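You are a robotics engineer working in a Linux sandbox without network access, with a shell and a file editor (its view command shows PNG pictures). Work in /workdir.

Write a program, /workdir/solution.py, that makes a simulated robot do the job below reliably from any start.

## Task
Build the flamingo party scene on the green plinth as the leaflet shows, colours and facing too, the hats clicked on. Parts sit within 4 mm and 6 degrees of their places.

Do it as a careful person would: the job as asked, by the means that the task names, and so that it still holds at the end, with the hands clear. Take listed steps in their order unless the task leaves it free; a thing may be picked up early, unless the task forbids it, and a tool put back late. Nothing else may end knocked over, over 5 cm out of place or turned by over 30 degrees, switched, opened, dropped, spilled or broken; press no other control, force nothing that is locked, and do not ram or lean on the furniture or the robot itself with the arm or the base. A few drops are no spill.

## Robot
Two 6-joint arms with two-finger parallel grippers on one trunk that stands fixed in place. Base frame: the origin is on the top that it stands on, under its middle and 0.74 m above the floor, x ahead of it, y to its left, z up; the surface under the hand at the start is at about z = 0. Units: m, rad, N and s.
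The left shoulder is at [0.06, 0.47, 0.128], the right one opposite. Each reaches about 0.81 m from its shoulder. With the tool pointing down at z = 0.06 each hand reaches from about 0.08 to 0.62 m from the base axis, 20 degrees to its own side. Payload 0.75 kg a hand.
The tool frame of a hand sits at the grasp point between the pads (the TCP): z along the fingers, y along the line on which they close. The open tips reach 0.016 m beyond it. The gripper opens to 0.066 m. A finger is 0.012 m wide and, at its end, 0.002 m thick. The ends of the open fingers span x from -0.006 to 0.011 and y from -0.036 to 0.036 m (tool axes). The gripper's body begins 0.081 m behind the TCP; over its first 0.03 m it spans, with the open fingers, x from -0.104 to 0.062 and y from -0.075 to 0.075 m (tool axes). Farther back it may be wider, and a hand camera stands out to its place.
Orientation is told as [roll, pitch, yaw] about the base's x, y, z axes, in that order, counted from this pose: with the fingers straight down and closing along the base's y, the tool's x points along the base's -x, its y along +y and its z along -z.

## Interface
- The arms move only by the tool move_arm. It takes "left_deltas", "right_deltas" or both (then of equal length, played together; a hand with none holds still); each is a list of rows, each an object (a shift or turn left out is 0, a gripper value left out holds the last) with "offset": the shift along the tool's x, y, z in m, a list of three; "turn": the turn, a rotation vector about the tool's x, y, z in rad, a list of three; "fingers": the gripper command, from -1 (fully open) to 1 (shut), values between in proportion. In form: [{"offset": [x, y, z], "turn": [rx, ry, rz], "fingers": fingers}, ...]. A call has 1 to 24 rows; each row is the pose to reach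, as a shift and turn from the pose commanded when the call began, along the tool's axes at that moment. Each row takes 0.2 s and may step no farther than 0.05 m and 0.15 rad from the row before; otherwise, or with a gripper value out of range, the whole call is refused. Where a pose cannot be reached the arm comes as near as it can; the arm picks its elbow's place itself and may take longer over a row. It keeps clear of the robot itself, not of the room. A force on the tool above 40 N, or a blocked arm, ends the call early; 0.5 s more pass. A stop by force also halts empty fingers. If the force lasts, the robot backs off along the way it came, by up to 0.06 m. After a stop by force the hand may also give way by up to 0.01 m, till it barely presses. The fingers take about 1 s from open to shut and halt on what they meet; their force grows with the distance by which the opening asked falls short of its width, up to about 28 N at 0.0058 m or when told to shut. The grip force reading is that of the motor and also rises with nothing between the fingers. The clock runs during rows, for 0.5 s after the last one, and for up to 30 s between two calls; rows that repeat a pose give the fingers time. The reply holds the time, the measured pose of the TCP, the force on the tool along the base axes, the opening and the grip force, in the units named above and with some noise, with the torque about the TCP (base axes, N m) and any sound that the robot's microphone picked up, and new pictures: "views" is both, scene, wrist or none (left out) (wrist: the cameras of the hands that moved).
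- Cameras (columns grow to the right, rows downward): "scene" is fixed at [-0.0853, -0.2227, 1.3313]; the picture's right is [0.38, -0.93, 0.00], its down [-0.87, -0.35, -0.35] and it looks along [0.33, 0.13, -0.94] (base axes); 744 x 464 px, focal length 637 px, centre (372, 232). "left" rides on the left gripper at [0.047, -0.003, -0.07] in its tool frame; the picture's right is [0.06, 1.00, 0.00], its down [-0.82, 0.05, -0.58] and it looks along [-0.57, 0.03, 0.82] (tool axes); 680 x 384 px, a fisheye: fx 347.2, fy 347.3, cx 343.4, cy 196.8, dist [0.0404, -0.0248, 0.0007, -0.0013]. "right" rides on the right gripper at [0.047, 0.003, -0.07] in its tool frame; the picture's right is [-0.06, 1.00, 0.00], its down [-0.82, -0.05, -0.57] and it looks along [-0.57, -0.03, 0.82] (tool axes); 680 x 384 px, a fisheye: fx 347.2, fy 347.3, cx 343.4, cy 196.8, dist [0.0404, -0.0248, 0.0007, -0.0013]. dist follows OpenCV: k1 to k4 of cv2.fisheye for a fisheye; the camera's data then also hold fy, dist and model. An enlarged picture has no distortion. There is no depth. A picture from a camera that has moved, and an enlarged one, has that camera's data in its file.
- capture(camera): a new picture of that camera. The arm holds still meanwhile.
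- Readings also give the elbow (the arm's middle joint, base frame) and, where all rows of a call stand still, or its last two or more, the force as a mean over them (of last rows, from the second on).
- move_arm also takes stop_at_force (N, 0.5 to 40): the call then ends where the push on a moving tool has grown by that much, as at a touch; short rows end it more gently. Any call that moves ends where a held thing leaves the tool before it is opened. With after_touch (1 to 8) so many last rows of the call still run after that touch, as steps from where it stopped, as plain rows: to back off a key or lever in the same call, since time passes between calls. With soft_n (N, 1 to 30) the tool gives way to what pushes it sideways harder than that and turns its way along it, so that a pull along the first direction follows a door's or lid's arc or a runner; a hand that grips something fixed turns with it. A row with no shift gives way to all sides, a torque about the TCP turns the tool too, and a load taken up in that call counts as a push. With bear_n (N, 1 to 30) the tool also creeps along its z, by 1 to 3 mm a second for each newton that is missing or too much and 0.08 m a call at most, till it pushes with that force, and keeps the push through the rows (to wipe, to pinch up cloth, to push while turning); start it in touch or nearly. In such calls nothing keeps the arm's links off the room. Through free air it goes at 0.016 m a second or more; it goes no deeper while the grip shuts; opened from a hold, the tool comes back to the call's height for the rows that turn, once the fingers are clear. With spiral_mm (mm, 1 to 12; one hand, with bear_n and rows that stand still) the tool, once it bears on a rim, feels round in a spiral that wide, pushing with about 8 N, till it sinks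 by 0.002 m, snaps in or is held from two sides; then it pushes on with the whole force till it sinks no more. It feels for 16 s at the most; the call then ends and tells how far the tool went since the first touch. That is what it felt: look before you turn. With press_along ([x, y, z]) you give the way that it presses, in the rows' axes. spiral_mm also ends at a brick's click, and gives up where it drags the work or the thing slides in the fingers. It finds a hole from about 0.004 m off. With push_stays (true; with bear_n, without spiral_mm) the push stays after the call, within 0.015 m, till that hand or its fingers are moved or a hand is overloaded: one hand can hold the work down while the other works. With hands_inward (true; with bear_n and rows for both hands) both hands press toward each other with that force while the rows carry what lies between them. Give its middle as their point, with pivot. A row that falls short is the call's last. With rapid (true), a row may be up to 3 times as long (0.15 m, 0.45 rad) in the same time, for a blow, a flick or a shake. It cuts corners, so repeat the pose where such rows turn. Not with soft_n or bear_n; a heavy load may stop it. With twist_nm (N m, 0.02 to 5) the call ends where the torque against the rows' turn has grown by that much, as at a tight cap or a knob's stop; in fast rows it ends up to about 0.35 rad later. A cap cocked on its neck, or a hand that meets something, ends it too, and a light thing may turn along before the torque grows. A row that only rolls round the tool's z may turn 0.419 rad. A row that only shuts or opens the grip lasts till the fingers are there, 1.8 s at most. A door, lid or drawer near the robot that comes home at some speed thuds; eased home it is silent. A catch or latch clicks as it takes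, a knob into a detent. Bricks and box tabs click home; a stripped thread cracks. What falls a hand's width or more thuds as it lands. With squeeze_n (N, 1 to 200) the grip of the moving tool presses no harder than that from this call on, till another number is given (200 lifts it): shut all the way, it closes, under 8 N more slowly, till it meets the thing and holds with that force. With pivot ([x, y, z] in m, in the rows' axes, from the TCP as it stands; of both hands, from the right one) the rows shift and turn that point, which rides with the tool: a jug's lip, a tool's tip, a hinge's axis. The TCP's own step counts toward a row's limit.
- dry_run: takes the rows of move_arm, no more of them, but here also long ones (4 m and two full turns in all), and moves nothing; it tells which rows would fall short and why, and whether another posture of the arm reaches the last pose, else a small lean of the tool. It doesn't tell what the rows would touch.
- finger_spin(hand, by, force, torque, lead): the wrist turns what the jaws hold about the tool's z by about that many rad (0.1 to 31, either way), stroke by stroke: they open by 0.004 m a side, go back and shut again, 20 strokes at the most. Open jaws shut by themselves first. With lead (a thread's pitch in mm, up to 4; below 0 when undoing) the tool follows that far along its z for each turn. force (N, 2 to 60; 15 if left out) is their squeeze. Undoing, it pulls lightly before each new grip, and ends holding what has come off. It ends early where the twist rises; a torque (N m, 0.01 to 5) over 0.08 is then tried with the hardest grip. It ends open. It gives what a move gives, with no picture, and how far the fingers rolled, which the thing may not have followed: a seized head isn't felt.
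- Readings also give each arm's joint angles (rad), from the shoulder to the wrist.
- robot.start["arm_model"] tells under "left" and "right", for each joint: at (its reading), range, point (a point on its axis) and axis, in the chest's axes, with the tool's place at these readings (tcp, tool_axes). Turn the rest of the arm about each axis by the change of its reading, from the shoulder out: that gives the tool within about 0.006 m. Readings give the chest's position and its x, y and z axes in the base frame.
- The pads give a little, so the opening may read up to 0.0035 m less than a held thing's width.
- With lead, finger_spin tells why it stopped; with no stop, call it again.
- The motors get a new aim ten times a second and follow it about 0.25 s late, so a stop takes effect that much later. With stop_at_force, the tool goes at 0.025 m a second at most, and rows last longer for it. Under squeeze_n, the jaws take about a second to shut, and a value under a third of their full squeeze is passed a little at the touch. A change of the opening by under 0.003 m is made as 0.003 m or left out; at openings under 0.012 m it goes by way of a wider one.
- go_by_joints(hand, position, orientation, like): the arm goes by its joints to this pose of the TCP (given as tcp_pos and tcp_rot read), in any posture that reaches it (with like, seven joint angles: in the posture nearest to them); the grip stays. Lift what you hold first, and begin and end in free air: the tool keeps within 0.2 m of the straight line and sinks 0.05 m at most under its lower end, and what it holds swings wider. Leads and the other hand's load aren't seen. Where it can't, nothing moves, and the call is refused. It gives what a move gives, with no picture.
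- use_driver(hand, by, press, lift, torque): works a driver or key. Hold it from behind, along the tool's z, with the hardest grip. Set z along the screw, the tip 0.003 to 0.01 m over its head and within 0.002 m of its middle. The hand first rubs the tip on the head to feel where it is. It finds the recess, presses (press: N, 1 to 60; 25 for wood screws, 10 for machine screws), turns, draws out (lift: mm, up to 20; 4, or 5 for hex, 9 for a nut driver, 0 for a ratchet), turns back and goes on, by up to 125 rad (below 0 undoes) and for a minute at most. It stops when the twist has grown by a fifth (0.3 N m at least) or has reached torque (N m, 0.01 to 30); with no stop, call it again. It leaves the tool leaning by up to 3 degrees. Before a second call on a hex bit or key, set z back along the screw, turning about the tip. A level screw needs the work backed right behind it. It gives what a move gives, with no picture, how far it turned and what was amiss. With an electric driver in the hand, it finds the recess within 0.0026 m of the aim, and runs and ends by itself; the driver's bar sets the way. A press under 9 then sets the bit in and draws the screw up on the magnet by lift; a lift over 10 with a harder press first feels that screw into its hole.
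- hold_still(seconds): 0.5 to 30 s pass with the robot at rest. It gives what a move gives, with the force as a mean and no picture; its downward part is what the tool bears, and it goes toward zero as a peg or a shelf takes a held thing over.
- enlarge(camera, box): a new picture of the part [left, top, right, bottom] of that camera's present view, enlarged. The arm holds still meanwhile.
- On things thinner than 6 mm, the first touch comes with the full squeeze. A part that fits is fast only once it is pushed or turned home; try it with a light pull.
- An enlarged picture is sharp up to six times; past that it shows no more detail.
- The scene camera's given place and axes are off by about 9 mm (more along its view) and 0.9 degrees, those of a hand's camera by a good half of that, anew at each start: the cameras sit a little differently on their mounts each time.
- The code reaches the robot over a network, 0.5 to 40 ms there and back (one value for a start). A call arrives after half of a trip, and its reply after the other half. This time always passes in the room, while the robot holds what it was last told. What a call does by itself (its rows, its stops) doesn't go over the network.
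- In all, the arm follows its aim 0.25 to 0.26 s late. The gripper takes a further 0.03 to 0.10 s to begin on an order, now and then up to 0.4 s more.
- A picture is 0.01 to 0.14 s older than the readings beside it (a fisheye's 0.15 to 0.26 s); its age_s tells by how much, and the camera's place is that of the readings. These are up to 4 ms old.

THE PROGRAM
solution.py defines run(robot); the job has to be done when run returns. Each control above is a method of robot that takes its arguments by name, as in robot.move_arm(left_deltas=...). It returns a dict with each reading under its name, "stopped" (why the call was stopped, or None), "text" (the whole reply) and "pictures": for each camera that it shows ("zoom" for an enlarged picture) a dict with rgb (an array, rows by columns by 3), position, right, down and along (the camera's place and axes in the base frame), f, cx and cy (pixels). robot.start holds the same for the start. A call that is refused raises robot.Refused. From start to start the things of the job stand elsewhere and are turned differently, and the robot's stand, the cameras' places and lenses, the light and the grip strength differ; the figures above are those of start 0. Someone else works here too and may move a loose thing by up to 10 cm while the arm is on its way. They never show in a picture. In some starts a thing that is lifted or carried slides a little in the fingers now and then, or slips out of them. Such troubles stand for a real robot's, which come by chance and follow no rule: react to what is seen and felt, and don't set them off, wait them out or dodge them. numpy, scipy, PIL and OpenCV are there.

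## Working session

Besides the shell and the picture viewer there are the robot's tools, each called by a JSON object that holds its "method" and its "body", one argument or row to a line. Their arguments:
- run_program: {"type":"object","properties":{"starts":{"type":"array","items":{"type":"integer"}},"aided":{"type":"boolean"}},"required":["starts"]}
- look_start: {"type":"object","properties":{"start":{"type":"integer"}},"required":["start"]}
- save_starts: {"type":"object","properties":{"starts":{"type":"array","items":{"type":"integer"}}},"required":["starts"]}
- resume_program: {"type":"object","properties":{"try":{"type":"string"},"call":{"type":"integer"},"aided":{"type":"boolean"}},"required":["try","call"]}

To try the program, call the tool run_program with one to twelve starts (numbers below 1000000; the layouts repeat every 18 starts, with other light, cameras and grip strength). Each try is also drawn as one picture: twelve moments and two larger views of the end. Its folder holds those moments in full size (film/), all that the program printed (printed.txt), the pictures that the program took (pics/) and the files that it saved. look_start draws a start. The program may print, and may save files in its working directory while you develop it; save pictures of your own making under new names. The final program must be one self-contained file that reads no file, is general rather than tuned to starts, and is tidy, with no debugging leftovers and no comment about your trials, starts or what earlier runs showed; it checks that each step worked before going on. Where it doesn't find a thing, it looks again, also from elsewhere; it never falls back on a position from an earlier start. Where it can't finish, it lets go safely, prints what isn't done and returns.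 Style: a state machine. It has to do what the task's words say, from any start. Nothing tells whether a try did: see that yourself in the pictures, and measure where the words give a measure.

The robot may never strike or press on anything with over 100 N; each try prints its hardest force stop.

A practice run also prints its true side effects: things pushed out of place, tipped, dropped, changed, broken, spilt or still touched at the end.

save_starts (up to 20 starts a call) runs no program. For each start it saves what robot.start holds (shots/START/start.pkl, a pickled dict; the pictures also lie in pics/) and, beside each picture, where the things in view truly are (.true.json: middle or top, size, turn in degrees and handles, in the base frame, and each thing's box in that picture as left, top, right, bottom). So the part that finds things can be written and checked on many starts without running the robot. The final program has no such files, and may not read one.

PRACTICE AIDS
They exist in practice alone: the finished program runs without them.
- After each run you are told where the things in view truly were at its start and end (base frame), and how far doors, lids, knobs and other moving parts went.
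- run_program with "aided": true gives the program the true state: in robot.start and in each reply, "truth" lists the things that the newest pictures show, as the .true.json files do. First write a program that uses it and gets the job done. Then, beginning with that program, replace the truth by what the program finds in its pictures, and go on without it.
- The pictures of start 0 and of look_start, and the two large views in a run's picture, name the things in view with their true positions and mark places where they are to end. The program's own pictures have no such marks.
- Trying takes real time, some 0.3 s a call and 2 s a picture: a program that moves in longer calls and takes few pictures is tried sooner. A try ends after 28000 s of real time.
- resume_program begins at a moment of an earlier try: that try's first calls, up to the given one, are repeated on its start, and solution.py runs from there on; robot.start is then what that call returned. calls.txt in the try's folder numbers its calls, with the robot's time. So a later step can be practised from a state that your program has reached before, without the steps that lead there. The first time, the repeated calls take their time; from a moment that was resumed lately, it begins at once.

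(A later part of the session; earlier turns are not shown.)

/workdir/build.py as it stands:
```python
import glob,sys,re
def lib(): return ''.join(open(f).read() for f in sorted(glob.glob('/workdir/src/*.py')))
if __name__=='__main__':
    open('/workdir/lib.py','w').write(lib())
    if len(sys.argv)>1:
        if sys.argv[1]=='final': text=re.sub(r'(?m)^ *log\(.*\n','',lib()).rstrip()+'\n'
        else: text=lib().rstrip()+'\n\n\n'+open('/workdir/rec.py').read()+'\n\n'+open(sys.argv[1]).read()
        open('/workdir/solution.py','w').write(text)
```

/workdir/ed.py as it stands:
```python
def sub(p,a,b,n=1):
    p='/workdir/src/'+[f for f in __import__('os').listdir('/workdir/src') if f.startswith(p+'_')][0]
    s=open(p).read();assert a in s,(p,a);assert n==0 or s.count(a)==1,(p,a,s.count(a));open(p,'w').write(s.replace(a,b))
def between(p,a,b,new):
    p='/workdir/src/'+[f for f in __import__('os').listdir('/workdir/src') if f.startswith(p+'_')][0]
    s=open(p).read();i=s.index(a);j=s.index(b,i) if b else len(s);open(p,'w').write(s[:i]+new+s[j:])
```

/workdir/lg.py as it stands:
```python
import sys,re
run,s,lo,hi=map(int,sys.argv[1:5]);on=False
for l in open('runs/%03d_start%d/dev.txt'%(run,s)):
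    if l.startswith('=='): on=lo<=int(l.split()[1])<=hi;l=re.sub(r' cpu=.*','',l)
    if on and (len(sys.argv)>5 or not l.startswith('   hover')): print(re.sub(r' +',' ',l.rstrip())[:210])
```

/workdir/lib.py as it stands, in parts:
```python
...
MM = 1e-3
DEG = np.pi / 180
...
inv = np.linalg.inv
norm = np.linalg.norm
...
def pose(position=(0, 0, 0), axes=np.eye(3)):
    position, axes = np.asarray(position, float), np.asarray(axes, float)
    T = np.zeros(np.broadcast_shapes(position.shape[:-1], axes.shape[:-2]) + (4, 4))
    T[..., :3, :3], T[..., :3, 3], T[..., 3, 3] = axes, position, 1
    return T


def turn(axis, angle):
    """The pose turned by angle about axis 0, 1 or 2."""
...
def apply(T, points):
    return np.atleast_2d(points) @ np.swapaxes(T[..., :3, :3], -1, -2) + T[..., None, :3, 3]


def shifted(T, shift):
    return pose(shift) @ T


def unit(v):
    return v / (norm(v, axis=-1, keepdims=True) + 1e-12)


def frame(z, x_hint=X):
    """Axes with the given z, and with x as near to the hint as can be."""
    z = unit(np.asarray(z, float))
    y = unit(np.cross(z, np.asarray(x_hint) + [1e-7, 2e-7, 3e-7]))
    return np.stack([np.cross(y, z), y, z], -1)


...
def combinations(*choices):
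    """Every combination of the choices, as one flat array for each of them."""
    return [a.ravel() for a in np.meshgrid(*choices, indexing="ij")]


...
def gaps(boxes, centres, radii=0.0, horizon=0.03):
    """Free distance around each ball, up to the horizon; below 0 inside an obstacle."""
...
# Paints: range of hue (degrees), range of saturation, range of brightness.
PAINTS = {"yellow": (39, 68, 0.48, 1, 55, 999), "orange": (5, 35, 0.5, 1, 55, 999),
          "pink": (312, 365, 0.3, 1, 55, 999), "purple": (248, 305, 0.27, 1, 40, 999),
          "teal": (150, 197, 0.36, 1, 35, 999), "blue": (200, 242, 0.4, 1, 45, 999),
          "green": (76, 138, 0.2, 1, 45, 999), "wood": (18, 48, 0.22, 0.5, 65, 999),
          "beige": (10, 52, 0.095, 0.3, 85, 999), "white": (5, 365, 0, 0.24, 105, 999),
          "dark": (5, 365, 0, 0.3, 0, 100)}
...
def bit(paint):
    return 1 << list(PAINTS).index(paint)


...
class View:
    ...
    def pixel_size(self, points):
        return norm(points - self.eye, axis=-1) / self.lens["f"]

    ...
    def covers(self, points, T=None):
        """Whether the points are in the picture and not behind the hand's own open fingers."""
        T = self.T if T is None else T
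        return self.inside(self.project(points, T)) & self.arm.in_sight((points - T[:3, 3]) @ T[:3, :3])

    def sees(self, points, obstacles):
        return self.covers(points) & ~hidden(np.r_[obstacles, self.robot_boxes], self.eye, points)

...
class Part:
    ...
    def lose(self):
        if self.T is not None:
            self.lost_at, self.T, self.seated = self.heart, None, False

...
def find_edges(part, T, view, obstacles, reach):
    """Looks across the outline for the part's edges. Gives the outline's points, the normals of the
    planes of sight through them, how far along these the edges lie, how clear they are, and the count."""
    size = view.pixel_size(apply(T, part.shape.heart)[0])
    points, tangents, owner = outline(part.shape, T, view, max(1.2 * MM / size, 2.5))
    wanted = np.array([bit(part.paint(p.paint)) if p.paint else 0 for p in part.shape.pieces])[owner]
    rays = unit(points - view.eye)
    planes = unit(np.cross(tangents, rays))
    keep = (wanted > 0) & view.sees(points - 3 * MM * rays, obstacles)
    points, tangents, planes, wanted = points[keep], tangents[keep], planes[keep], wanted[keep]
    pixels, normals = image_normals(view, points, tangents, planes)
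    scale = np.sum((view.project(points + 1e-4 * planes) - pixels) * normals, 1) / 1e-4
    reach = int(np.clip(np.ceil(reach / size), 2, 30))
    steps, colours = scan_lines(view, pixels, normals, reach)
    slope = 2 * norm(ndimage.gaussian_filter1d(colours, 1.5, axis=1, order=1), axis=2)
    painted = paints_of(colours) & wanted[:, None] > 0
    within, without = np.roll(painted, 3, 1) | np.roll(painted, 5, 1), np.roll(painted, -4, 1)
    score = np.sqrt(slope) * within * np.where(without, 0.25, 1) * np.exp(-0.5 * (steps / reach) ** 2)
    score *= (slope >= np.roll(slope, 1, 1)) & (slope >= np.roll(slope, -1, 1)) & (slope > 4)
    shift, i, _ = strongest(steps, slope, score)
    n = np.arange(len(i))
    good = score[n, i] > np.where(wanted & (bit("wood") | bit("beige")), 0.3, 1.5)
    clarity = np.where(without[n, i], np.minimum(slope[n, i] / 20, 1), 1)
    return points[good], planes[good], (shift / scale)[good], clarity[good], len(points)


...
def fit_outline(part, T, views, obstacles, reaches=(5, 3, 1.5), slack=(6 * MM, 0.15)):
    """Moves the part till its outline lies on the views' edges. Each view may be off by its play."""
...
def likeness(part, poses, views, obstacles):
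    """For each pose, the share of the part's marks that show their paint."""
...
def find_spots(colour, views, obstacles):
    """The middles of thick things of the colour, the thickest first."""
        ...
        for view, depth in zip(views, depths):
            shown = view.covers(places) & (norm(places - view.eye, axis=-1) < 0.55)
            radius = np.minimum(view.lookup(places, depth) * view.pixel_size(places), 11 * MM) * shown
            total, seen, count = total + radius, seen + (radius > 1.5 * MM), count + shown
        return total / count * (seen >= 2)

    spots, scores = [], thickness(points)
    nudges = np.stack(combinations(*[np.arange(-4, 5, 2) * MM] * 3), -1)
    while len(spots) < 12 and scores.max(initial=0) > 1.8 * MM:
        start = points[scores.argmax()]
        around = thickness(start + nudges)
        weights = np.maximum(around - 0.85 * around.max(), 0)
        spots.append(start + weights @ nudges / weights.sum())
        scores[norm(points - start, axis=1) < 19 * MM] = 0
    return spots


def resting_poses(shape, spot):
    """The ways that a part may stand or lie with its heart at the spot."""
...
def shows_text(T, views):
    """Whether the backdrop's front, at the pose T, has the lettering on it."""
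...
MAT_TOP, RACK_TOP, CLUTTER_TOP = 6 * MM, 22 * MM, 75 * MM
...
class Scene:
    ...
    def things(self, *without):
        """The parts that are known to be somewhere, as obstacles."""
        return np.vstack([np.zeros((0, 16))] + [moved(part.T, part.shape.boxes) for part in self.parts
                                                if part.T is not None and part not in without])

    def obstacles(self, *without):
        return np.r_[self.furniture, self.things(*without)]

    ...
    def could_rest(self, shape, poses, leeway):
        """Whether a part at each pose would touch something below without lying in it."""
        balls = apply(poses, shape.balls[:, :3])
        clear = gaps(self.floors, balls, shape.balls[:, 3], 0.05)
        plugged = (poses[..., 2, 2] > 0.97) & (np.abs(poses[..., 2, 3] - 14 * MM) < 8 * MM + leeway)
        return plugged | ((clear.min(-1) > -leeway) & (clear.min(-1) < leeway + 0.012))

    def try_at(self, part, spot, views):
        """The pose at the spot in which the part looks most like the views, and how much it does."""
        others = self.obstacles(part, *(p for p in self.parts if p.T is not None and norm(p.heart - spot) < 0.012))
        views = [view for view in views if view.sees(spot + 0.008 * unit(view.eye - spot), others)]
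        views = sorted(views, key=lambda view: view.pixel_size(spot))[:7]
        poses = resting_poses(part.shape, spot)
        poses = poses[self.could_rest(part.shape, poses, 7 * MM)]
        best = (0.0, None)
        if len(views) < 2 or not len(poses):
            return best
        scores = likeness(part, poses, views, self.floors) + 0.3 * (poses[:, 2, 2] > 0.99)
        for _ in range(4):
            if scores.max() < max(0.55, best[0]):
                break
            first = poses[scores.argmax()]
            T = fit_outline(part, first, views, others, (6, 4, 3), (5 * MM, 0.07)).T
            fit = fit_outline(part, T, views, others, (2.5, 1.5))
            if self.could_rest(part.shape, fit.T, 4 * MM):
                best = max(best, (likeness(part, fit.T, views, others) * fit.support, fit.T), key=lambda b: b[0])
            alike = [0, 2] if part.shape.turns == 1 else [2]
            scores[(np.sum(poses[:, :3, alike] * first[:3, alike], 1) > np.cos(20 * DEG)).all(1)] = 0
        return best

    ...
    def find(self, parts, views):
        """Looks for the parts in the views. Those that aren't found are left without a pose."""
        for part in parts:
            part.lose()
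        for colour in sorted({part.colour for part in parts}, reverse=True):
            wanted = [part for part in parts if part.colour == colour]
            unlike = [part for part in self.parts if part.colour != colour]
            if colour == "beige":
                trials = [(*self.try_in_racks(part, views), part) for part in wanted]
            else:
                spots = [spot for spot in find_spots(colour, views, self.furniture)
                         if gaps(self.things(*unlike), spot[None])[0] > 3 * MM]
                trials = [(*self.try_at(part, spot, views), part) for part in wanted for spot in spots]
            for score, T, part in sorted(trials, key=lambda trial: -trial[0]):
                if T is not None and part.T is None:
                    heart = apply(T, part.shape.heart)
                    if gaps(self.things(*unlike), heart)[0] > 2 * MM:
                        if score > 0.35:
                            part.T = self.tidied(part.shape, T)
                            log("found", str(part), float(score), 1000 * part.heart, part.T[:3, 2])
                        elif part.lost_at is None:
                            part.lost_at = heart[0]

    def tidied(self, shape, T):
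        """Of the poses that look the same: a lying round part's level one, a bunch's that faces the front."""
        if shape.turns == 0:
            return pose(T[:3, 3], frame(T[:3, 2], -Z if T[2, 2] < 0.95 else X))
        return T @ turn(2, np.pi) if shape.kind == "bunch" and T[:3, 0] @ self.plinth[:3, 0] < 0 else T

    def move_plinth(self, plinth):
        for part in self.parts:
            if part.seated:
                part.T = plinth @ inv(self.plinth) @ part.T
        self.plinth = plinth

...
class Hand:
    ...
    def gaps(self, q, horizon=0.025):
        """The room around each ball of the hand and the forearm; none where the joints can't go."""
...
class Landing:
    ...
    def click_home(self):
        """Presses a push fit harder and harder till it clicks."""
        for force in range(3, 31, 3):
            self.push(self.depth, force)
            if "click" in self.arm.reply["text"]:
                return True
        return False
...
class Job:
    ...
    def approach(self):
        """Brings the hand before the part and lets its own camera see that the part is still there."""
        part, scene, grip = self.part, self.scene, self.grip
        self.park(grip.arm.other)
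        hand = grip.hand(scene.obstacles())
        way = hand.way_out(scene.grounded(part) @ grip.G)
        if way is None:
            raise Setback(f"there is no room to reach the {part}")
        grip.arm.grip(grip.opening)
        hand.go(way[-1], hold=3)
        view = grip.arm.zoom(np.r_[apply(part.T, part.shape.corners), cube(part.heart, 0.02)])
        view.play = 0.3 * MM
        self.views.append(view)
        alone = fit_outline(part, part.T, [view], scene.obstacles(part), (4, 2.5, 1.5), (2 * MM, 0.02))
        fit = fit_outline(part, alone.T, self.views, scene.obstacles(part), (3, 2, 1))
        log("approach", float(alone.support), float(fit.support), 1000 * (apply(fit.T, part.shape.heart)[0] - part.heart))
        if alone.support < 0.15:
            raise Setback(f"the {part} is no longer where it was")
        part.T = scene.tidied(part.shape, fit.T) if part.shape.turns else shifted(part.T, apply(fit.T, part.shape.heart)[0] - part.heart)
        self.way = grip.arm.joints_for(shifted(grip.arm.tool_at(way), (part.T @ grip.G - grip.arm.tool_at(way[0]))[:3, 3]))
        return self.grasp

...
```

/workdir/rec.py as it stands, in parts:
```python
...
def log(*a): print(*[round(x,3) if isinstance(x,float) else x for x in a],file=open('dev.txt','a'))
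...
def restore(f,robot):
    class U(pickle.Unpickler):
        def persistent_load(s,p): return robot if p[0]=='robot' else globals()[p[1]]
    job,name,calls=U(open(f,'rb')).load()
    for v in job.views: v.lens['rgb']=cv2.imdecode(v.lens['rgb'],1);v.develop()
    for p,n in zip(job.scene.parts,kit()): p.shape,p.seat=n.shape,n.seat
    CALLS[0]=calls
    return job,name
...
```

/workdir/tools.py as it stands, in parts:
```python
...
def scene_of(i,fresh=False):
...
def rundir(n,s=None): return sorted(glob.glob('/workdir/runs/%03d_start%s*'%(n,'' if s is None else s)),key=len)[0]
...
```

View /workdir/viz/a.png

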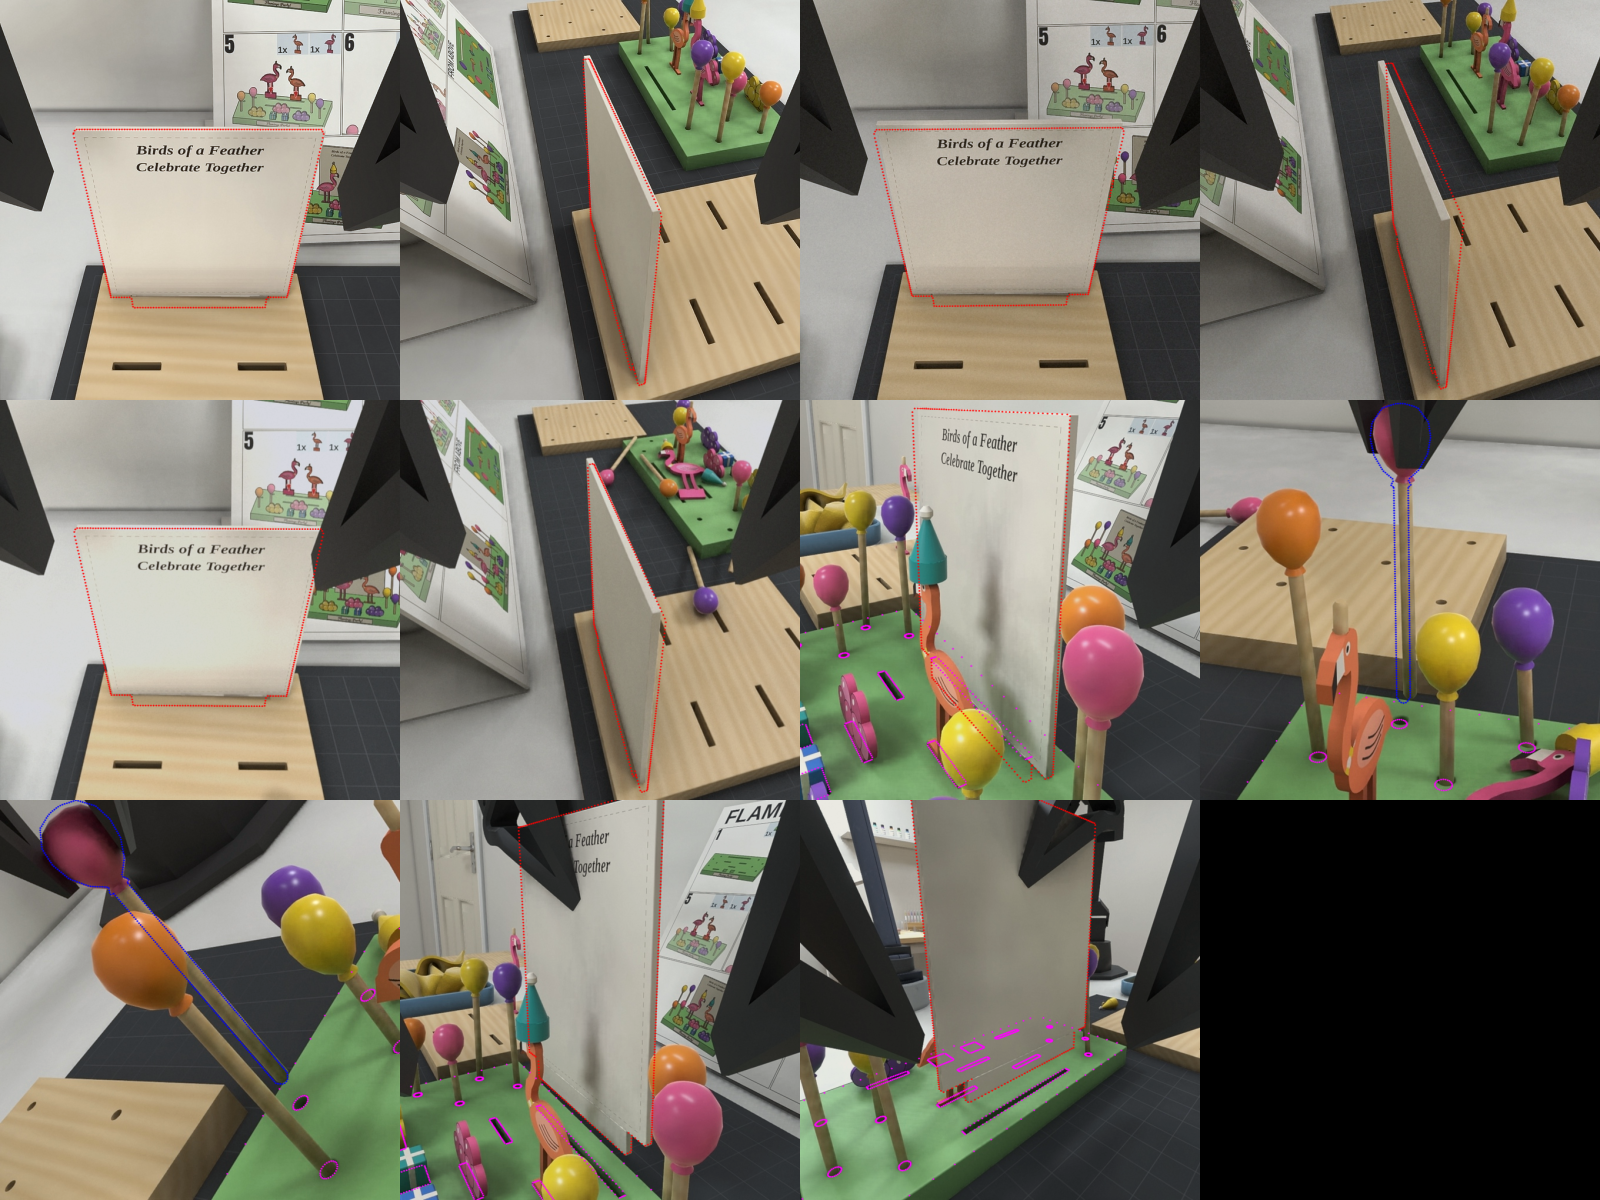

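```bash
cd /workdir && export OMP_NUM_THREADS=1 OPENBLAS_NUM_THREADS=1; cat > e6.py <<'E'
from ed import *
sub('c','''"beige": (10, 52, 0.095, 0.3, 85, 999), "white"''','''"pale": (5, 365, 0, 0.3, 75, 999), "white"''')
sub('f','"beige"','"pale"',0)
sub('g','bit("beige")','bit("pale")')
sub('j','"click" in self.arm.reply["text"]','"snap" in self.arm.reply["text"] or "click" in self.arm.reply["text"]')
between('h','    def try_at(self','    def tidied(','''    def try_pose(self, part, T, views):
        """The pose near T in which the part looks most like the views, and how much it does."""
        heart = apply(T, part.shape.heart)[0]
        others = self.obstacles(part, *(p for p in self.parts if p.T is not None and norm(p.heart - heart) < 0.012))
        views = [view for view in views if view.sees(heart + 0.008 * unit(view.eye - heart), others)]
        views = sorted(views, key=lambda view: view.pixel_size(heart))[:7]
        if len(views) < 2:
            return 0.0, T
        T = fit_outline(part, T, views, others, (8, 6, 4, 3)[part.shape.height < 0.15:], (5 * MM, 0.07)).T
        fit = fit_outline(part, T, views, others, (2.5, 1.5))
        return likeness(part, fit.T, views, others) * fit.support, fit.T

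    def try_poses(self, part, poses, views):
        """The best that comes of the likeliest few of the poses."""
        best = (0.0, None)
        scores = likeness(part, poses, views, self.floors) + 0.3 * (poses[:, 2, 2] > 0.99)
        for _ in range(4):
            if scores.max(initial=0) < max(0.55, best[0]):
                break
            first = poses[scores.argmax()]
            score, T = self.try_pose(part, first, views)
            if score > best[0] and self.could_rest(part.shape, T, 4 * MM):
                best = score, T
            alike = [0, 2] if part.shape.turns == 1 else [2]
            scores[(np.sum(poses[:, :3, alike] * first[:3, alike], 1) > np.cos(20 * DEG)).all(1)
                   & (norm(poses[:, :3, 3] - first[:3, 3], axis=1) < 0.012 + part.shape.height * (len(alike) == 1))] = 0
        return best

    def try_at(self, part, spot, views):
        poses = resting_poses(part.shape, spot)
        views = sorted((view for view in views if view.covers(spot)), key=lambda view: view.pixel_size(spot))[:9]
        return self.try_poses(part, poses[self.could_rest(part.shape, poses, 7 * MM)], views)

    def try_in_racks(self, part, views):
        """The backdrop has no telling colour: it is looked for standing anywhere in a rack."""
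        poses = [np.zeros((0, 4, 4))]
        for rack, k in itertools.product(self.racks, (0, 1)):
            x, y = combinations(np.arange(-rack[12 + k], rack[12 + k], 0.005), np.arange(-0.02, 0.021, 0.005))
            foot = pose((*rack[:2], RACK_TOP - part.shape.depth), rack[3:12].reshape(3, 3))
            poses.append(foot @ turn(2, k * np.pi / 2) @ pose(np.c_[x, y, 0 * x]))
        return self.try_poses(part, np.concatenate(poses), views)

    def find(self, parts, views):
        """Looks for the parts in the views. Those that aren't found are left without a pose."""
        before = {part: part.T for part in parts if part.T is not None}
        for part in parts:
            part.lose()
        for colour in sorted({part.colour for part in parts}, key=lambda colour: colour == "pale"):
            wanted = [part for part in parts if part.colour == colour]
            unlike = self.things(*(part for part in self.parts if part.colour == colour and part.T is None))
            trials = [(*self.try_pose(part, before[part], views), part) for part in wanted if part in before]
            if colour == "pale":
                trials += [(*self.try_in_racks(part, views), part) for part in wanted]
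            else:
                spots = [spot for spot in find_spots(colour, views, self.furniture) if gaps(unlike, spot) > 3 * MM]
                trials += [(*self.try_at(part, spot, views), part) for part in wanted for spot in spots]
            for score, T, part in sorted(trials, key=lambda trial: -trial[0]):
                if score > 0 and part.T is None and gaps(self.things(), apply(T, part.shape.heart))[0] > 2 * MM:
                    if score > 0.35:
                        part.T = self.tidied(part.shape, T, views)
                        log("found", str(part), float(score), 1000 * part.heart, part.T[:3, 2])
                    elif part.lost_at is None:
                        part.lost_at = apply(T, part.shape.heart)[0]

''')
between('h','    def tidied(','    def move_plinth','''    def tidied(self, shape, T, views):
        """Of the poses with the same outline: a lying round part's level one, or the one that faces right."""
        if shape.turns == 0:
            return pose(T[:3, 3], frame(T[:3, 2], -Z if T[2, 2] < 0.95 else X))
        backwards = (shape.kind == "bunch" and T[:3, 0] @ self.plinth[:3, 0] < 0
                     or shape.kind == "backdrop" and not shows_text(T, views))
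        return T @ turn(2, np.pi * backwards)

''')
sub('k','''        part.T = scene.tidied(part.shape, fit.T) if part.shape.turns else shifted(part.T, apply(fit.T, part.shape.heart)[0] - part.heart)
''','''        part.T = fit.T if part.shape.turns else shifted(part.T, apply(fit.T, part.shape.heart)[0] - part.heart)
''')
E
python3 e6.py; sed -i 's/for p,n in zip(job.scene.parts,kit()): p.shape,p.seat=n.shape,n.seat/for p,n in zip(job.scene.parts,kit()): p.shape,p.seat,p.colour=n.shape,n.seat,n.colour/' rec.py; cat find_test.py; git status 2>/dev/null | head -1
```

```text
from tools import *
for i in map(int,sys.argv[1:]):
    A,V,S,tr=scene_of(i);t=time.time()
    S.find(S.parts,V);out=[]
    pickle.dump([p.T for p in S.parts],open('cache/parts%d.pkl'%i,'wb'))
    G=pose((.3125-.05*(i in(13,16)),-.045,.026))@inv(S.plinth)
    for p in S.parts:
        nm=p.colour[:2]+p.shape.kind[:2].upper()
        if p.T is None: out.append(nm+' NONE');continue
        T=G@p.T;c=apply(T,(p.shape.corners.max(0)+p.shape.corners.min(0))/2)[0]
        ds=[(norm(c-t_['centre']),t_['tilt']) for t_ in tr if p.shape.kind in t_['name']];d,tl=min(ds+[(9,0)])
        tilt=np.degrees(np.arccos(T[2,2]))
        if p.score<.5 or (d>.004 and not(p.shape.kind=='hat' and d>.02)) or (abs(tilt-tl)>7 and d<.02): out.append('%s s%.2f d%.0f t%.0f/%d'%(nm,p.score,d*1000,tilt,tl))
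    print(i,round(time.time()-t,1),' | '.join(out),flush=True)
```

```bash
cd /workdir && export OMP_NUM_THREADS=1 OPENBLAS_NUM_THREADS=1; cat > e6.py <<'E'
from ed import *
sub('h','''sorted({part.colour for part in parts}, key=lambda colour: colour == "pale"):''','''sorted({part.colour for part in parts}, key=list(PAINTS).index):''')
sub('h','''            unlike = self.things(*(part for part in self.parts if part.colour == colour and part.T is None))
''','''            unlike = [part for part in self.parts if part.colour != colour]
''')
sub('h','''                spots = [spot for spot in find_spots(colour, views, self.furniture) if gaps(unlike, spot) > 3 * MM]
''','''                spots = [spot for spot in find_spots(colour, views, self.furniture)
                         if gaps(self.things(*unlike), spot) > 3 * MM]
''')
sub('h','''                if score > 0 and part.T is None and gaps(self.things(), apply(T, part.shape.heart))[0] > 2 * MM:''','''                if score > 0 and part.T is None and gaps(self.things(*unlike), apply(T, part.shape.heart)) > 2 * MM:''')
sub('c','''PAINTS = {"yellow": (39, 68, 0.48, 1, 55, 999), "orange": (5, 35, 0.5, 1, 55, 999),
          "pink": (312, 365, 0.3, 1, 55, 999), "purple": (248, 305, 0.27, 1, 40, 999),
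          "teal": (150, 197, 0.36, 1, 35, 999), "blue": (200, 242, 0.4, 1, 45, 999),
''','''PAINTS = {"yellow": (39, 68, 0.48, 1, 55, 999), "teal": (150, 197, 0.36, 1, 35, 999),
          "purple": (248, 305, 0.27, 1, 40, 999), "pink": (312, 365, 0.3, 1, 55, 999),
          "orange": (5, 35, 0.5, 1, 55, 999), "blue": (200, 242, 0.4, 1, 45, 999),
''')
E
python3 e6.py; cat > find_test.py <<'E'
from tools import *
SC={}
def log(*a):
    if a[0]=='found': SC[a[1]]=a[2]
for i in map(int,sys.argv[1:]):
    A,V,S,tr=scene_of(i);t=time.time()
    for p in S.parts: p.T=None
    S.find(S.parts,V);out=[]
    pickle.dump([p.T for p in S.parts],open('cache/parts%d.pkl'%i,'wb'))
    G=pose((.3125-.05*(i in(13,16)),-.045,.026))@inv(S.plinth)
    for p in S.parts:
        nm=p.colour[:2]+p.shape.kind[:2].upper()
        if p.T is None: out.append(nm+' NONE');continue
        T=G@p.T;c=apply(T,(p.shape.corners.max(0)+p.shape.corners.min(0))/2)[0]
        ds=[(norm(c-t_['centre']),t_['tilt']) for t_ in tr if p.shape.kind in t_['name']];d,tl=min(ds+[(9,0)])
        tilt=np.degrees(np.arccos(T[2,2]));sc=SC[str(p)]
        if sc<.5 or p.shape.kind=='backdrop' or (d>.004 and not(p.shape.kind=='hat' and d>.02)) or (abs(tilt-tl)>7 and d<.02): out.append('%s s%.2f d%.0f t%.0f/%d'%(nm,sc,d*1000,tilt,tl)+(' x%.1f'%T[0,0])*(p.shape.kind=='backdrop'))
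    print(i,round(time.time()-t,1),' | '.join(out),flush=True)
E
(python3 find_test.py 0 1 2 3 4 5 6 7 8 > o1.txt 2>&1 & python3 find_test.py 9 10 11 12 13 14 15 16 17 > o2.txt 2>&1; wait); cat o1.txt o2.txt
```

```text
Traceback (most recent call last):
  File "/workdir/find_test.py", line 8, in <module>
    S.find(S.parts,V);out=[]
    ~~~~~~^^^^^^^^^^^
  File "/workdir/lib.py", line 1267, in find
    trials += [(*self.try_at(part, spot, views), part) for part in wanted for spot in spots]
                 ~~~~~~~~~~~^^^^^^^^^^^^^^^^^^^
  File "/workdir/lib.py", line 1242, in try_at
    return self.try_poses(part, poses[self.could_rest(part.shape, poses, 7 * MM)], views)
           ~~~~~~~~~~~~~~^^^^^^^^^^^^^^^^^^^^^^^^^^^^^^^^^^^^^^^^^^^^^^^^^^^^^^^^^^^^^^^^
  File "/workdir/lib.py", line 1231, in try_poses
    score, T = self.try_pose(part, first, views)
               ~~~~~~~~~~~~~^^^^^^^^^^^^^^^^^^^^
  File "/workdir/lib.py", line 1219, in try_pose
    T = fit_outline(part, T, views, others, (8, 6, 4, 3)[part.shape.height < 0.15:], (5 * MM, 0.07)).T
                                            ~~~~~~~~~~~~^^^^^^^^^^^^^^^^^^^^^^^^^^^
TypeError: slice indices must be integers or None or have an __index__ method
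Traceback (most recent call last):
  File "/workdir/find_test.py", line 8, in <module>
    S.find(S.parts,V);out=[]
    ~~~~~~^^^^^^^^^^^
  File "/workdir/lib.py", line 1267, in find
    trials += [(*self.try_at(part, spot, views), part) for part in wanted for spot in spots]
                 ~~~~~~~~~~~^^^^^^^^^^^^^^^^^^^
  File "/workdir/lib.py", line 1242, in try_at
    return self.try_poses(part, poses[self.could_rest(part.shape, poses, 7 * MM)], views)
           ~~~~~~~~~~~~~~^^^^^^^^^^^^^^^^^^^^^^^^^^^^^^^^^^^^^^^^^^^^^^^^^^^^^^^^^^^^^^^^
  File "/workdir/lib.py", line 1231, in try_poses
    score, T = self.try_pose(part, first, views)
               ~~~~~~~~~~~~~^^^^^^^^^^^^^^^^^^^^
  File "/workdir/lib.py", line 1219, in try_pose
    T = fit_outline(part, T, views, others, (8, 6, 4, 3)[part.shape.height < 0.15:], (5 * MM, 0.07)).T
                                            ~~~~~~~~~~~~^^^^^^^^^^^^^^^^^^^^^^^^^^^
TypeError: slice indices must be integers or None or have an __index__ method
```

```bash
cd /workdir && export OMP_NUM_THREADS=1 OPENBLAS_NUM_THREADS=1; python3 - <<'E'
from ed import *
sub('h','(8, 6, 4, 3)[part.shape.height < 0.15:]','(7, 4, 3)')
E
(python3 find_test.py 0 1 2 3 4 5 6 7 8 > o1.txt 2>&1 & python3 find_test.py 9 10 11 12 13 14 15 16 17 > o2.txt 2>&1; wait); cat o1.txt o2.txt
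```

```text
found yellow short balloon 0.938 [ 322.76 -186.46   17.47] [0.37 0.92 0.13]
found yellow hat 0.907 [282.14 114.82  14.67] [ 0.04 -0.97 -0.24]
found yellow bunch 0.886 [372.68 230.29  36.31] [ 0.02 -0.    1.  ]
found yellow tall balloon 0.829 [ 466.18 -221.58  110.59] [0.   0.03 1.  ]
found teal hat 0.679 [154.1  145.7    7.53] [ 0.16  0.96 -0.23]
found teal present 0.54 [ 238.73 -388.3    13.94] [-0.    0.01  1.  ]
found purple bunch 0.892 [323.17 189.85  35.9 ] [ 0.01 -0.    1.  ]
found purple short balloon 0.812 [ 408.89 -160.5    17.98] [-0.86 -0.49  0.14]
found purple tall balloon 0.708 [ 426.54 -346.96  109.39] [-0.01 -0.02  1.  ]
found pink bunch 0.897 [373.33 150.14  35.96] [0.01 0.   1.  ]
found pink flamingo 0.897 [423.15 232.65  70.6 ] [ 0. -0.  1.]
found pink tall balloon 0.679 [ 427.26 -261.83  110.15] [0.01 0.03 1.  ]
found orange flamingo 0.897 [423.35 152.35  64.86] [ 0. -0.  1.]
found orange tall balloon 0.857 [ 464.67 -303.09  109.69] [-0.03  0.01  1.  ]
found orange short balloon 0.759 [ 505.23 -359.11   16.37] [0.81 0.53 0.23]
found blue present 0.707 [ 232.96 -216.01   19.58] [ 0.   -0.01  1.  ]
found pale backdrop 0.769 [473.1  190.43  98.95] [-0.  0.  1.]
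Traceback (most recent call last):
  File "/workdir/find_test.py", line 16, in <module>
    tilt=np.degrees(np.arccos(T[2,2]));sc=SC[str(p)]
                                          ~~^^^^^^^^
KeyError: 'teal present'
found yellow hat 0.904 [259.04 240.24  14.08] [-0.38 -0.9  -0.21]
found yellow bunch 0.882 [376.68 227.6   35.83] [ 0.01 -0.    1.  ]
found yellow short balloon 0.868 [524.36   0.89  10.71] [ 0.99 -0.13 -0.05]
found yellow tall balloon 0.851 [ 469.39 -224.51  110.13] [0.01 0.03 1.  ]
found teal hat 0.756 [205.95 138.01  11.36] [-0.87  0.25 -0.43]
found purple bunch 0.924 [326.71 187.48  35.86] [ 0.01 -0.    1.  ]
found purple short balloon 0.849 [ 447.83 -160.23   17.5 ] [ 0.57 -0.82  0.12]
found purple tall balloon 0.827 [ 427.75 -349.44  109.86] [-0.01 -0.02  1.  ]
found pink bunch 0.899 [376.9  147.65  35.86] [0.01 0.   1.  ]
found pink flamingo 0.898 [426.91 229.74  69.92] [ 0.01 -0.    1.  ]
found pink tall balloon 0.822 [ 429.35 -264.78  110.1 ] [0.01 0.03 1.  ]
found pink short balloon 0.748 [ 304.34 -350.29   17.47] [-0.7   0.68  0.21]
found orange flamingo 0.913 [427.16 149.39  64.57] [0. 0. 1.]
found orange tall balloon 0.801 [ 466.44 -305.98  109.69] [-0.03  0.01  1.  ]
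found orange short balloon 0.688 [ 511.24 -344.74   16.54] [-0.43  0.87  0.26]
found blue present 0.676 [ 216.78 -183.48   19.46] [0.01 0.   1.  ]
found pale backdrop 0.754 [477.22 187.64  98.83] [0.01 0.   1.  ]
Traceback (most recent call last):
  File "/workdir/find_test.py", line 16, in <module>
    tilt=np.degrees(np.arccos(T[2,2]));sc=SC[str(p)]
                                          ~~^^^^^^^^
KeyError: 'blue present'
```

```bash
cd /workdir && export OMP_NUM_THREADS=1 OPENBLAS_NUM_THREADS=1; sed -i 's/^for i in map(int,sys.argv\[1:\]):/import tools;tools.log=log\n&/' find_test.py
(python3 find_test.py 0 1 2 3 4 5 6 7 8 > o1.txt 2>&1 & python3 find_test.py 9 10 11 12 13 14 15 16 17 > o2.txt 2>&1; wait); cat o1.txt o2.txt
```

```text
0 20.7 piSH NONE | paBA s0.77 d1 t0/0 x1.0
1 20.2 tePR NONE | orSH s0.49 d5 t79/76 | paBA s0.74 d2 t0/0 x1.0
2 21.7 yeHA NONE | paBA s0.67 d1 t0/0 x1.0
3 19.2 piSH s0.47 d3 t82/82 | yeHA NONE | paBA s0.66 d1 t0/0 x1.0
4 21.6 tePR s0.37 d9 t1/0 | paBA s0.72 d1 t0/0 x1.0
5 22.0 paBA s0.72 d1 t0/0 x1.0
6 20.7 tePR NONE | yeHA NONE | paBA s0.67 d1 t0/0 x1.0
7 19.9 tePR NONE | paBA s0.77 d2 t0/0 x1.0
8 20.3 paBA s0.65 d0 t0/0 x1.0
9 19.5 tePR NONE | paBA s0.75 d1 t0/0 x1.0
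10 19.0 tePR s0.41 d5 t6/0 | yeHA NONE | paBA s0.73 d0 t0/0 x1.0
11 21.0 paBA s0.73 d1 t0/0 x1.0
12 20.1 paBA s0.60 d1 t0/0 x1.0
13 18.5 tePR NONE | yeBU NONE | yeHA NONE | paBA s0.82 d1 t0/0 x1.0
14 22.3 paBA s0.72 d1 t0/0 x1.0
15 22.5 tePR s0.45 d1 t1/0 | blPR s0.48 d1 t1/0 | paBA s0.64 d0 t0/0 x1.0
16 20.8 paBA s0.75 d1 t0/0 x1.0
17 22.2 tePR NONE | paBA s0.67 d0 t0/0 x1.0
```

```bash
cd /workdir && export OMP_NUM_THREADS=1 OPENBLAS_NUM_THREADS=1; git init -q 2>/dev/null; printf 'runs\ncache\nshots\nviz\nstart0\n__pycache__\n*.log\n' > .gitignore; git add -A >/dev/null 2>&1; git -c user.name=a -c user.email=a@b commit -qm "context 6" ; cat > t1.py <<'E'
from tools import *
import tools
tools.log=lambda *a:0
for i,name in ((0,'pink short balloon'),(13,'yellow bunch'),(3,'yellow hat'),(1,'teal present'),(7,'teal present')):
    A,V,S,tr=scene_of(i)
    p=[p for p in S.parts if str(p)==name][0]
    print(i,name,[np.round(t['centre'],3) for t in tr if p.shape.kind in t['name']])
    for spot in find_spots(p.colour,V,S.furniture):
        if gaps(S.things(),spot)<0: continue
        sc,T=S.try_at(p,spot,V)
        poses=resting_poses(p.shape,spot);ok=S.could_rest(p.shape,poses,7*MM)
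        vs=[v for v in V if v.covers(spot)];vs2=[v for v in V if v.sees(spot+.008*unit(v.eye-spot),S.obstacles(p))]
        print('  ',1000*spot,round(sc,2),ok.sum(),len(vs),len(vs2),likeness(p,poses[ok],sorted(vs,key=lambda v:v.pixel_size(spot))[:9],S.floors).max(initial=0),likeness(p,poses[ok],sorted(vs2,key=lambda v:v.pixel_size(spot))[:7],S.floors).max(initial=0))
E
python3 t1.py
```

```text
0 pink short balloon [array([ 0.39, -0.36,  0.03]), array([ 0.48, -0.37,  0.01]), array([ 0.32, -0.21,  0.01]), array([ 0.43, -0.15,  0.01])]
   [ 409.28 -341.02   33.07] 0.32 264 15 15 0.9573170731707317 0.9765625bash: git: command not found
Traceback (most recent call last):
  File "/workdir/t1.py", line 13, in <module>
    print('  ',1000*spot,round(sc,2),ok.sum(),len(vs),len(vs2),likeness(p,poses[ok],sorted(vs,key=lambda v:v.pixel_size(spot))[:9],S.floors).max(initial=0),likeness(p,poses[ok],sorted(vs2,key=lambda v:v.pixel_size(spot))[:7],S.floors).max(initial=0))
                                                                                                                                                            ^^^^^^^^^^^^^^^^^^^^^^^^^^^^^^^^^^^^^^^^^^^^^^^^^^^^^^^^^^^^^^^^^^^^^^^^^^^^^^^^^^
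AttributeError: 'float' object has no attribute 'max'
```

```bash
cd /workdir && export OMP_NUM_THREADS=1 OPENBLAS_NUM_THREADS=1; rm -rf .gitignore; mkdir -p bak; cp -r src bak/024; sed -i 's/,likeness(p,poses.*/)/' t1.py; python3 t1.py; grep -c 'found' runs/024_start*/dev.txt | head -0; for s in 0 1 2 3 4 5 6 7; do echo $s $(awk '/^== .* choose/{exit} /^found/{n++} END{print n}' runs/024_start$s/dev.txt) $(grep -E '^== [0-9]+ (search|locate)' runs/024_start$s/dev.txt | head -4 | awk '{print $2,$3,$4,$5";"}'); done
```

```text
0 pink short balloon [array([ 0.39, -0.36,  0.03]), array([ 0.48, -0.37,  0.01]), array([ 0.32, -0.21,  0.01]), array([ 0.43, -0.15,  0.01])]
   [ 409.28 -341.02   33.07] 0.32 264 15 15
   [430.82 236.4   57.47] 0.0 129 11 0
   [370.11 142.6   43.48] 0.21 313 18 18
   [417.73 219.62  79.26] 0.17 1 11 11
   [423.47 232.48  31.33] 0.0 235 13 11
   [ 416.19 -349.37   23.93] 0.0 0 14 14
   [ 403.17 -332.44   44.06] 0.32 311 13 13
   [435.39 253.66  56.53] 0.11 100 11 2
13 yellow bunch [array([0.33, 0.23, 0.03]), array([0.33, 0.15, 0.03]), array([0.28, 0.19, 0.03])]
   [256.85 438.87  87.77] 0.0 0 6 6
   [254.52 423.86 100.12] 0.0 0 5 5
   [387.27 504.14  17.29] 0.0 144 6 0
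   [335.01 411.7   93.26] 0.0 0 5 5
   [249.75 397.44 121.83] 0.0 0 3 3
   [327.46 397.52 105.22] 0.0 0 5 5
   [341.95 425.88  80.59] 0.0 0 5 5
   [317.61 383.79 114.85] 0.0 0 4 4
   [294.79 360.15  74.94] 0.0 0 6 6
   [394.46 517.31   4.44] 0.0 72 6 0
3 yellow hat [array([0.21, 0.3 , 0.01]), array([0.19, 0.08, 0.01])]
   [444.99 496.87  23.49] 0.0 121 6 0
   [386.34 421.81  81.95] 0.0 0 6 6
   [377.95 409.62  92.56] 0.0 0 6 6
   [330.37 349.05  76.82] 0.0 0 7 7
   [340.91 377.48  76.92] 0.0 0 5 5
   [368.08 395.82 106.14] 0.0 0 5 5
   [311.41 348.43 104.77] 0.0 0 6 6
   [381.58 223.2   42.85] 0.29 121 16 16
   [301.66 344.7  131.72] 0.0 0 5 5
1 teal present [array([ 0.21, -0.36,  0.02]), array([ 0.29, -0.19,  0.02])]
   [ 219.95 -355.26   14.2 ] 0.2 108 8 8
   [ 219.05 -338.67   24.88] 0.19 108 8 8
   [ 220.14 -323.79   34.89] 0.18 72 8 8
   [ 219.71 -356.47   30.92] 0.13 108 7 7
   [ 216.99 -357.16   52.59] 0.0 0 4 4
   [220.76 101.01  24.1 ] 0.0 108 15 15
   [ 221.33 -307.83   46.69] 0.0 0 8 8
7 teal present [array([ 0.21, -0.38,  0.01]), array([ 0.18, -0.22,  0.01])]
   [ 207.49 -385.47   20.73] 0.28 108 6 6
   [ 206.61 -385.55   39.78] 0.09 36 4 4
   [ 209.73 -357.66   25.98] 0.08 108 6 6
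   [150.93  76.63  21.08] 0.11 108 12 12
0 18 69 locate teal present; 95 locate blue present; 126 locate pink bunch; 172 locate yellow bunch;
1 18 69 locate teal present; 102 locate blue present; 143 locate pink bunch; 190 locate yellow bunch;
2 18 69 locate teal present; 96 locate blue present; 127 locate pink bunch; 162 locate yellow bunch;
3 18 69 locate teal present; 98 locate blue present; 130 locate pink bunch; 173 locate yellow bunch;
4 17 69 search teal present; 73 locate teal present; 103 locate blue present; 131 locate pink bunch;
5 18 69 locate teal present; 97 locate blue present; 130 locate pink bunch; 162 locate yellow bunch;
6 17 69 search teal present; 73 locate teal present; 101 locate blue present; 132 locate pink bunch;
7 18 69 locate teal present; 96 locate blue present; 126 locate pink bunch; 162 locate yellow bunch;
```

```bash
cd /workdir && export OMP_NUM_THREADS=1 OPENBLAS_NUM_THREADS=1; python3 - <<'E'
from ed import *
sub('g','len(spots) < 12','len(spots) < 22')
E
cat > loc_test.py <<'E'
from tools import *
import tools
SC={}
def lg(*a):
    if a[0]=='found': SC[a[1]]=a[2]
tools.log=lg
run=int(sys.argv[1])
for s in map(int,sys.argv[2:]):
    fs=sorted(glob.glob(rundir(run,s)+'/s0*.pkl'),key=os.path.getmtime);out=[]
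    for a,b in zip(fs,fs[1:]):
        if 'locate' in a and a[-15:-10]!=b[-15:-10] and int(os.path.basename(b)[1:5])-int(os.path.basename(a)[1:5])>3:
            j0=restore(a,None)[0];j=restore(b,None)[0];old=j.part.T;j.part.T=j0.part.T;SC.clear()
            j.scene.find([j.part],j.views);p=j.part;nm=os.path.basename(a)[2:5]+p.colour[:2]+p.shape.kind[:2].upper()
            if p.T is None: out.append(nm+' NONE');continue
            d=1000*norm(apply(p.T,p.shape.heart)-apply(j0.part.T if old is None else old,p.shape.heart));sc=SC[str(p)]
            if sc<.6 or d>1.5 or old is None or p.shape.kind=='backdrop': out.append('%s s%.2f d%.1f%s'%(nm,sc,d,'*' if old is None else ''))
    print(s,' | '.join(out),flush=True)
E
(python3 loc_test.py 24 0 1 2 3 > o1.txt 2>&1 & python3 loc_test.py 24 4 5 6 7 > o2.txt 2>&1; wait); cat o1.txt o2.txt
```

```text
0 652teHA s0.45 d0.3
1 397piFL s0.86 d0.7* | 975paBA s0.72 d2.3
2 359piFL s0.85 d0.1* | 371piFL s0.85 d0.7* | 380piFL s0.86 d4.3* | 389piFL s0.83 d8.2* | 583paBA s0.78 d5.8
3 443orFL s0.83 d0.4* | 634yeHA NONE | 650yeHA s0.45 d0.1 | 682teHA s0.53 d0.3 | 920paBA s0.66 d3.3* | 943paBA s0.75 d6.7*
4 503yeHA NONE | 699teHA NONE | 817paBA s0.75 d1.9*
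5 069tePR s0.57 d0.1 | 097blPR s0.57 d0.0 | 287yeSH s0.53 d0.0 | 506yeHA NONE | 640yeTA s0.59 d0.0 | 726paBA s0.77 d3.3* | 754paBA s0.73 d1.1*
6 465yeHA NONE | 799paBA s0.80 d3.6
7 390piFL s0.85 d0.4* | 402piFL s0.86 d0.7* | 411piFL s0.86 d7.3* | 420piFL s0.85 d5.8* | 425orFL s0.79 d0.6* | 464teHA s0.46 d0.1 | 506teHA NONE | 698paBA s0.71 d6.0 | 761paBA s0.87 d3.1*
```

```bash
cd /workdir && python3 lg.py 24 1 262 284 | head -24; echo; python3 lg.py 24 0 240 275 | head -30; echo; python3 lg.py 24 5 585 607 | head -14; echo;  python3 lg.py 24 1 415 450; echo; python3 lg.py 24 3 235 275;
```

```text
== 264 release purple bunch t=470
sits purple bunch 0.811 [-1.49 1.19 0.11] 0.727
== 268 choose purple bunch t=475
== 268 locate pink short balloon t=475
found pink short balloon 0.938 [ 450.89 -389.03 12.34] [ 0.98 -0.14 0.13]
== 276 plan pink short balloon t=494
grip right [ 5.45 1.46 60.45] [ 0.91 0.24 -0.34] 27.5 4.773 False
== 276 approach pink short balloon t=494
approach 0.841 0.942 [0.13 0.3 0.23]
== 280 grasp pink short balloon t=501
grasp error [ 0.69 0.68 -0.5 3.27 -7.26 -3.97]
width 0.019 29.3
== 283 carry pink short balloon t=506
!! SETBACK there is no room to bring the pink short balloon down
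== 283 recover pink short balloon t=506
== 284 carry pink short balloon t=508
!! SETBACK there is no room to bring the pink short balloon down
== 284 recover pink short balloon t=508

== 243 choose purple bunch t=434
== 243 locate pink short balloon t=434
found pink short balloon 0.859 [ 408.92 -340.7 34.5 ] [0.6 0.75 0.28]
== 251 plan pink short balloon t=451
grip right [ 7.52 -1.16 64.98] [ 0.94 -0.14 0.31] 29.167 4.405 True
== 251 approach pink short balloon t=451
approach 0.906 0.916 [-0.21 0.54 0.15]
== 254 grasp pink short balloon t=462
grasp error [-1.44 -0.34 -0.74 1.09 -0.84 -1.73]
width 0.021 28.3
== 257 put_down pink short balloon t=468
!! SETBACK the right arm found no free path
== 257 recover pink short balloon t=468
== 258 put_down pink short balloon t=470
== 263 choose pink short balloon t=480
== 263 locate pink short balloon t=480
found pink short balloon 0.931 [ 119.92 -200.64 11.07] [-0.98 0.15 0.14]
== 270 plan pink short balloon t=495
grip right [ 5.2 0. 59.5] [ 0.87 0. -0.5 ] 27.5 3.73 False
== 270 approach pink short balloon t=495
approach 0.921 0.954 [-1.1 -0.97 -0.16]
== 274 grasp pink short balloon t=505
grasp error [ 0.1 -1.13 -0.35 -1.14 -5.22 4.42]
width 0.019 28.3

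== 593 recover yellow hat t=1115
== 593 choose yellow hat t=1115
== 593 locate teal hat t=1115
found teal hat 0.651 [285.5 273.09 14.2 ] [ 0.96 0.15 -0.23]
== 599 plan teal hat t=1128
grip left [ 5.91 -0. 3.96] [ 0.98 -0. -0.17] 23.0 8.94 False
== 599 approach teal hat t=1128
approach 0.704 0.711 [ 0.19 -0.12 0.05]
== 604 grasp teal hat t=1140
grasp error [ 0.07 0.72 -0.88 -3.1 1.63 -0.77]
width 0.014 33.1
== 607 carry teal hat t=1146
!! SETBACK there is no room to bring the teal hat down
== 607 recover teal hat t=1146

== 418 plan pink flamingo t=768
grip left [ 0. 2.5 56.64] [ 0. 0.64 -0.77] 11.0 4.115 False
== 418 approach pink flamingo t=768
approach 0.841 0.928 [-0.03 0.18 -0.06]
== 421 grasp pink flamingo t=773
grasp error [ 0.46 -0.12 -0.61 1.44 -1.36 3.55]
width 0.003 28.7
== 424 carry pink flamingo t=778
== 425 measure pink flamingo t=783
in hand [-0.66 0.96 -0.82 8.14 4.9 3.81] 0.877 [0.14 0.16 0.14 1.56 1.38 4.75] plinth [-0.85 -0.22 1.75]
== 429 insert pink flamingo t=792
 touch [0.38 1.28 1.7 ] [1.27 1.65 0.34] [-4.8, 7.6, 5.5]
 touch [ 0.14 0.43 -0.52] [ 0.52 0.13 -4.29] [-5.2, 6.9, 0.8]
 push 9.1 0.0 [ 0.4 0.85 -9.37 -0.91 2.58 -3.51] [1.7, -2.1, 6.1] []
 push 14.0 1 [-0.82 2.51 -9.33 11.88 2.73 2.83] [2.7, 0.4, 12.4] []
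 push 14.0 4 [-0.22 2.03 -9.43 3.39 0.92 8.2 ] [-4.7, 6.9, 9.8] []
 push 14.0 7 [-0.41 2.21 -9.4 5.91 3.21 1.38] [-2.5, 3.6, 14.7] []
!! SETBACK the pink flamingo stuck on its way in

== 236 carry purple bunch t=421
== 237 measure purple bunch t=425
in hand [ -0.28 -3.57 -0.97 -32.53 2.53 7.76] 0.916 [0.15 0.22 0.18 6.21 3.96 4.18] plinth [-0.91 -0.44 1.11]
== 241 insert purple bunch t=435
 touch [-0.27 -0.07 1.9 ] [-0.43 0.76 -1.9 ] [-6.1, 11.6, 0.8]
 touch [-0.27 -0.07 1.9 ] [-0.35 1.03 -4.02] [1.0, -2.9, 3.6]
 push 9.1 0.0 [-0.45 0.7 -8.43 0.5 -1.18 -0.39] [8.5, -18.1, -0.3] []
 push 14.0 1 [-0.35 0.24 -8.58 -4.99 -1.25 1.48] [0.6, -0.9, 11.1] []
 push 14.0 4 [-0.15 -0.55 -9.03 -7.48 -5.44 0.18] [2.4, -3.3, 11.9] []
 push 14.0 7 [-0.04 -0.64 -9.12 -6.78 -5.77 1.76] [-5.3, 9.3, 12.0] []
!! SETBACK the purple bunch stuck on its way in
== 255 recover purple bunch t=455
== 256 carry purple bunch t=457
== 257 measure purple bunch t=459
in hand [-0.35 0.77 -4.49 14.86 2.22 1.27] 0.92 [0.14 0.22 0.19 6.52 3.84 3.59] plinth [-0.57 1.35 -3.38]
== 261 insert purple bunch t=466
 touch [-0.13 0.12 0.73] [-0.37 0.19 -2.5 ] [2.5, -4.1, 4.1]
 touch [-0.13 0.12 0.73] [-0.19 0.47 -4.62] [-4.9, 8.9, 1.8]
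 push 9.1 0.0 [ -0.49 0.09 -10.39 -4.78 -1.74 0.4 ] [4.6, -9.0, 3.4] []
 push 14.0 1 [ -0.62 0.68 -13.53 -0.01 -0.81 1.46] [-3.6, 9.2, 4.0] []
== 267 release purple bunch t=473
sits purple bunch 0.747 [-1.44 1.46 1.68] 0.523
== 271 choose purple bunch t=478
== 271 locate pink short balloon t=478
found pink short balloon 0.936 [ 550.96 -391.33 12.58] [0.96 0.25 0.13]
```

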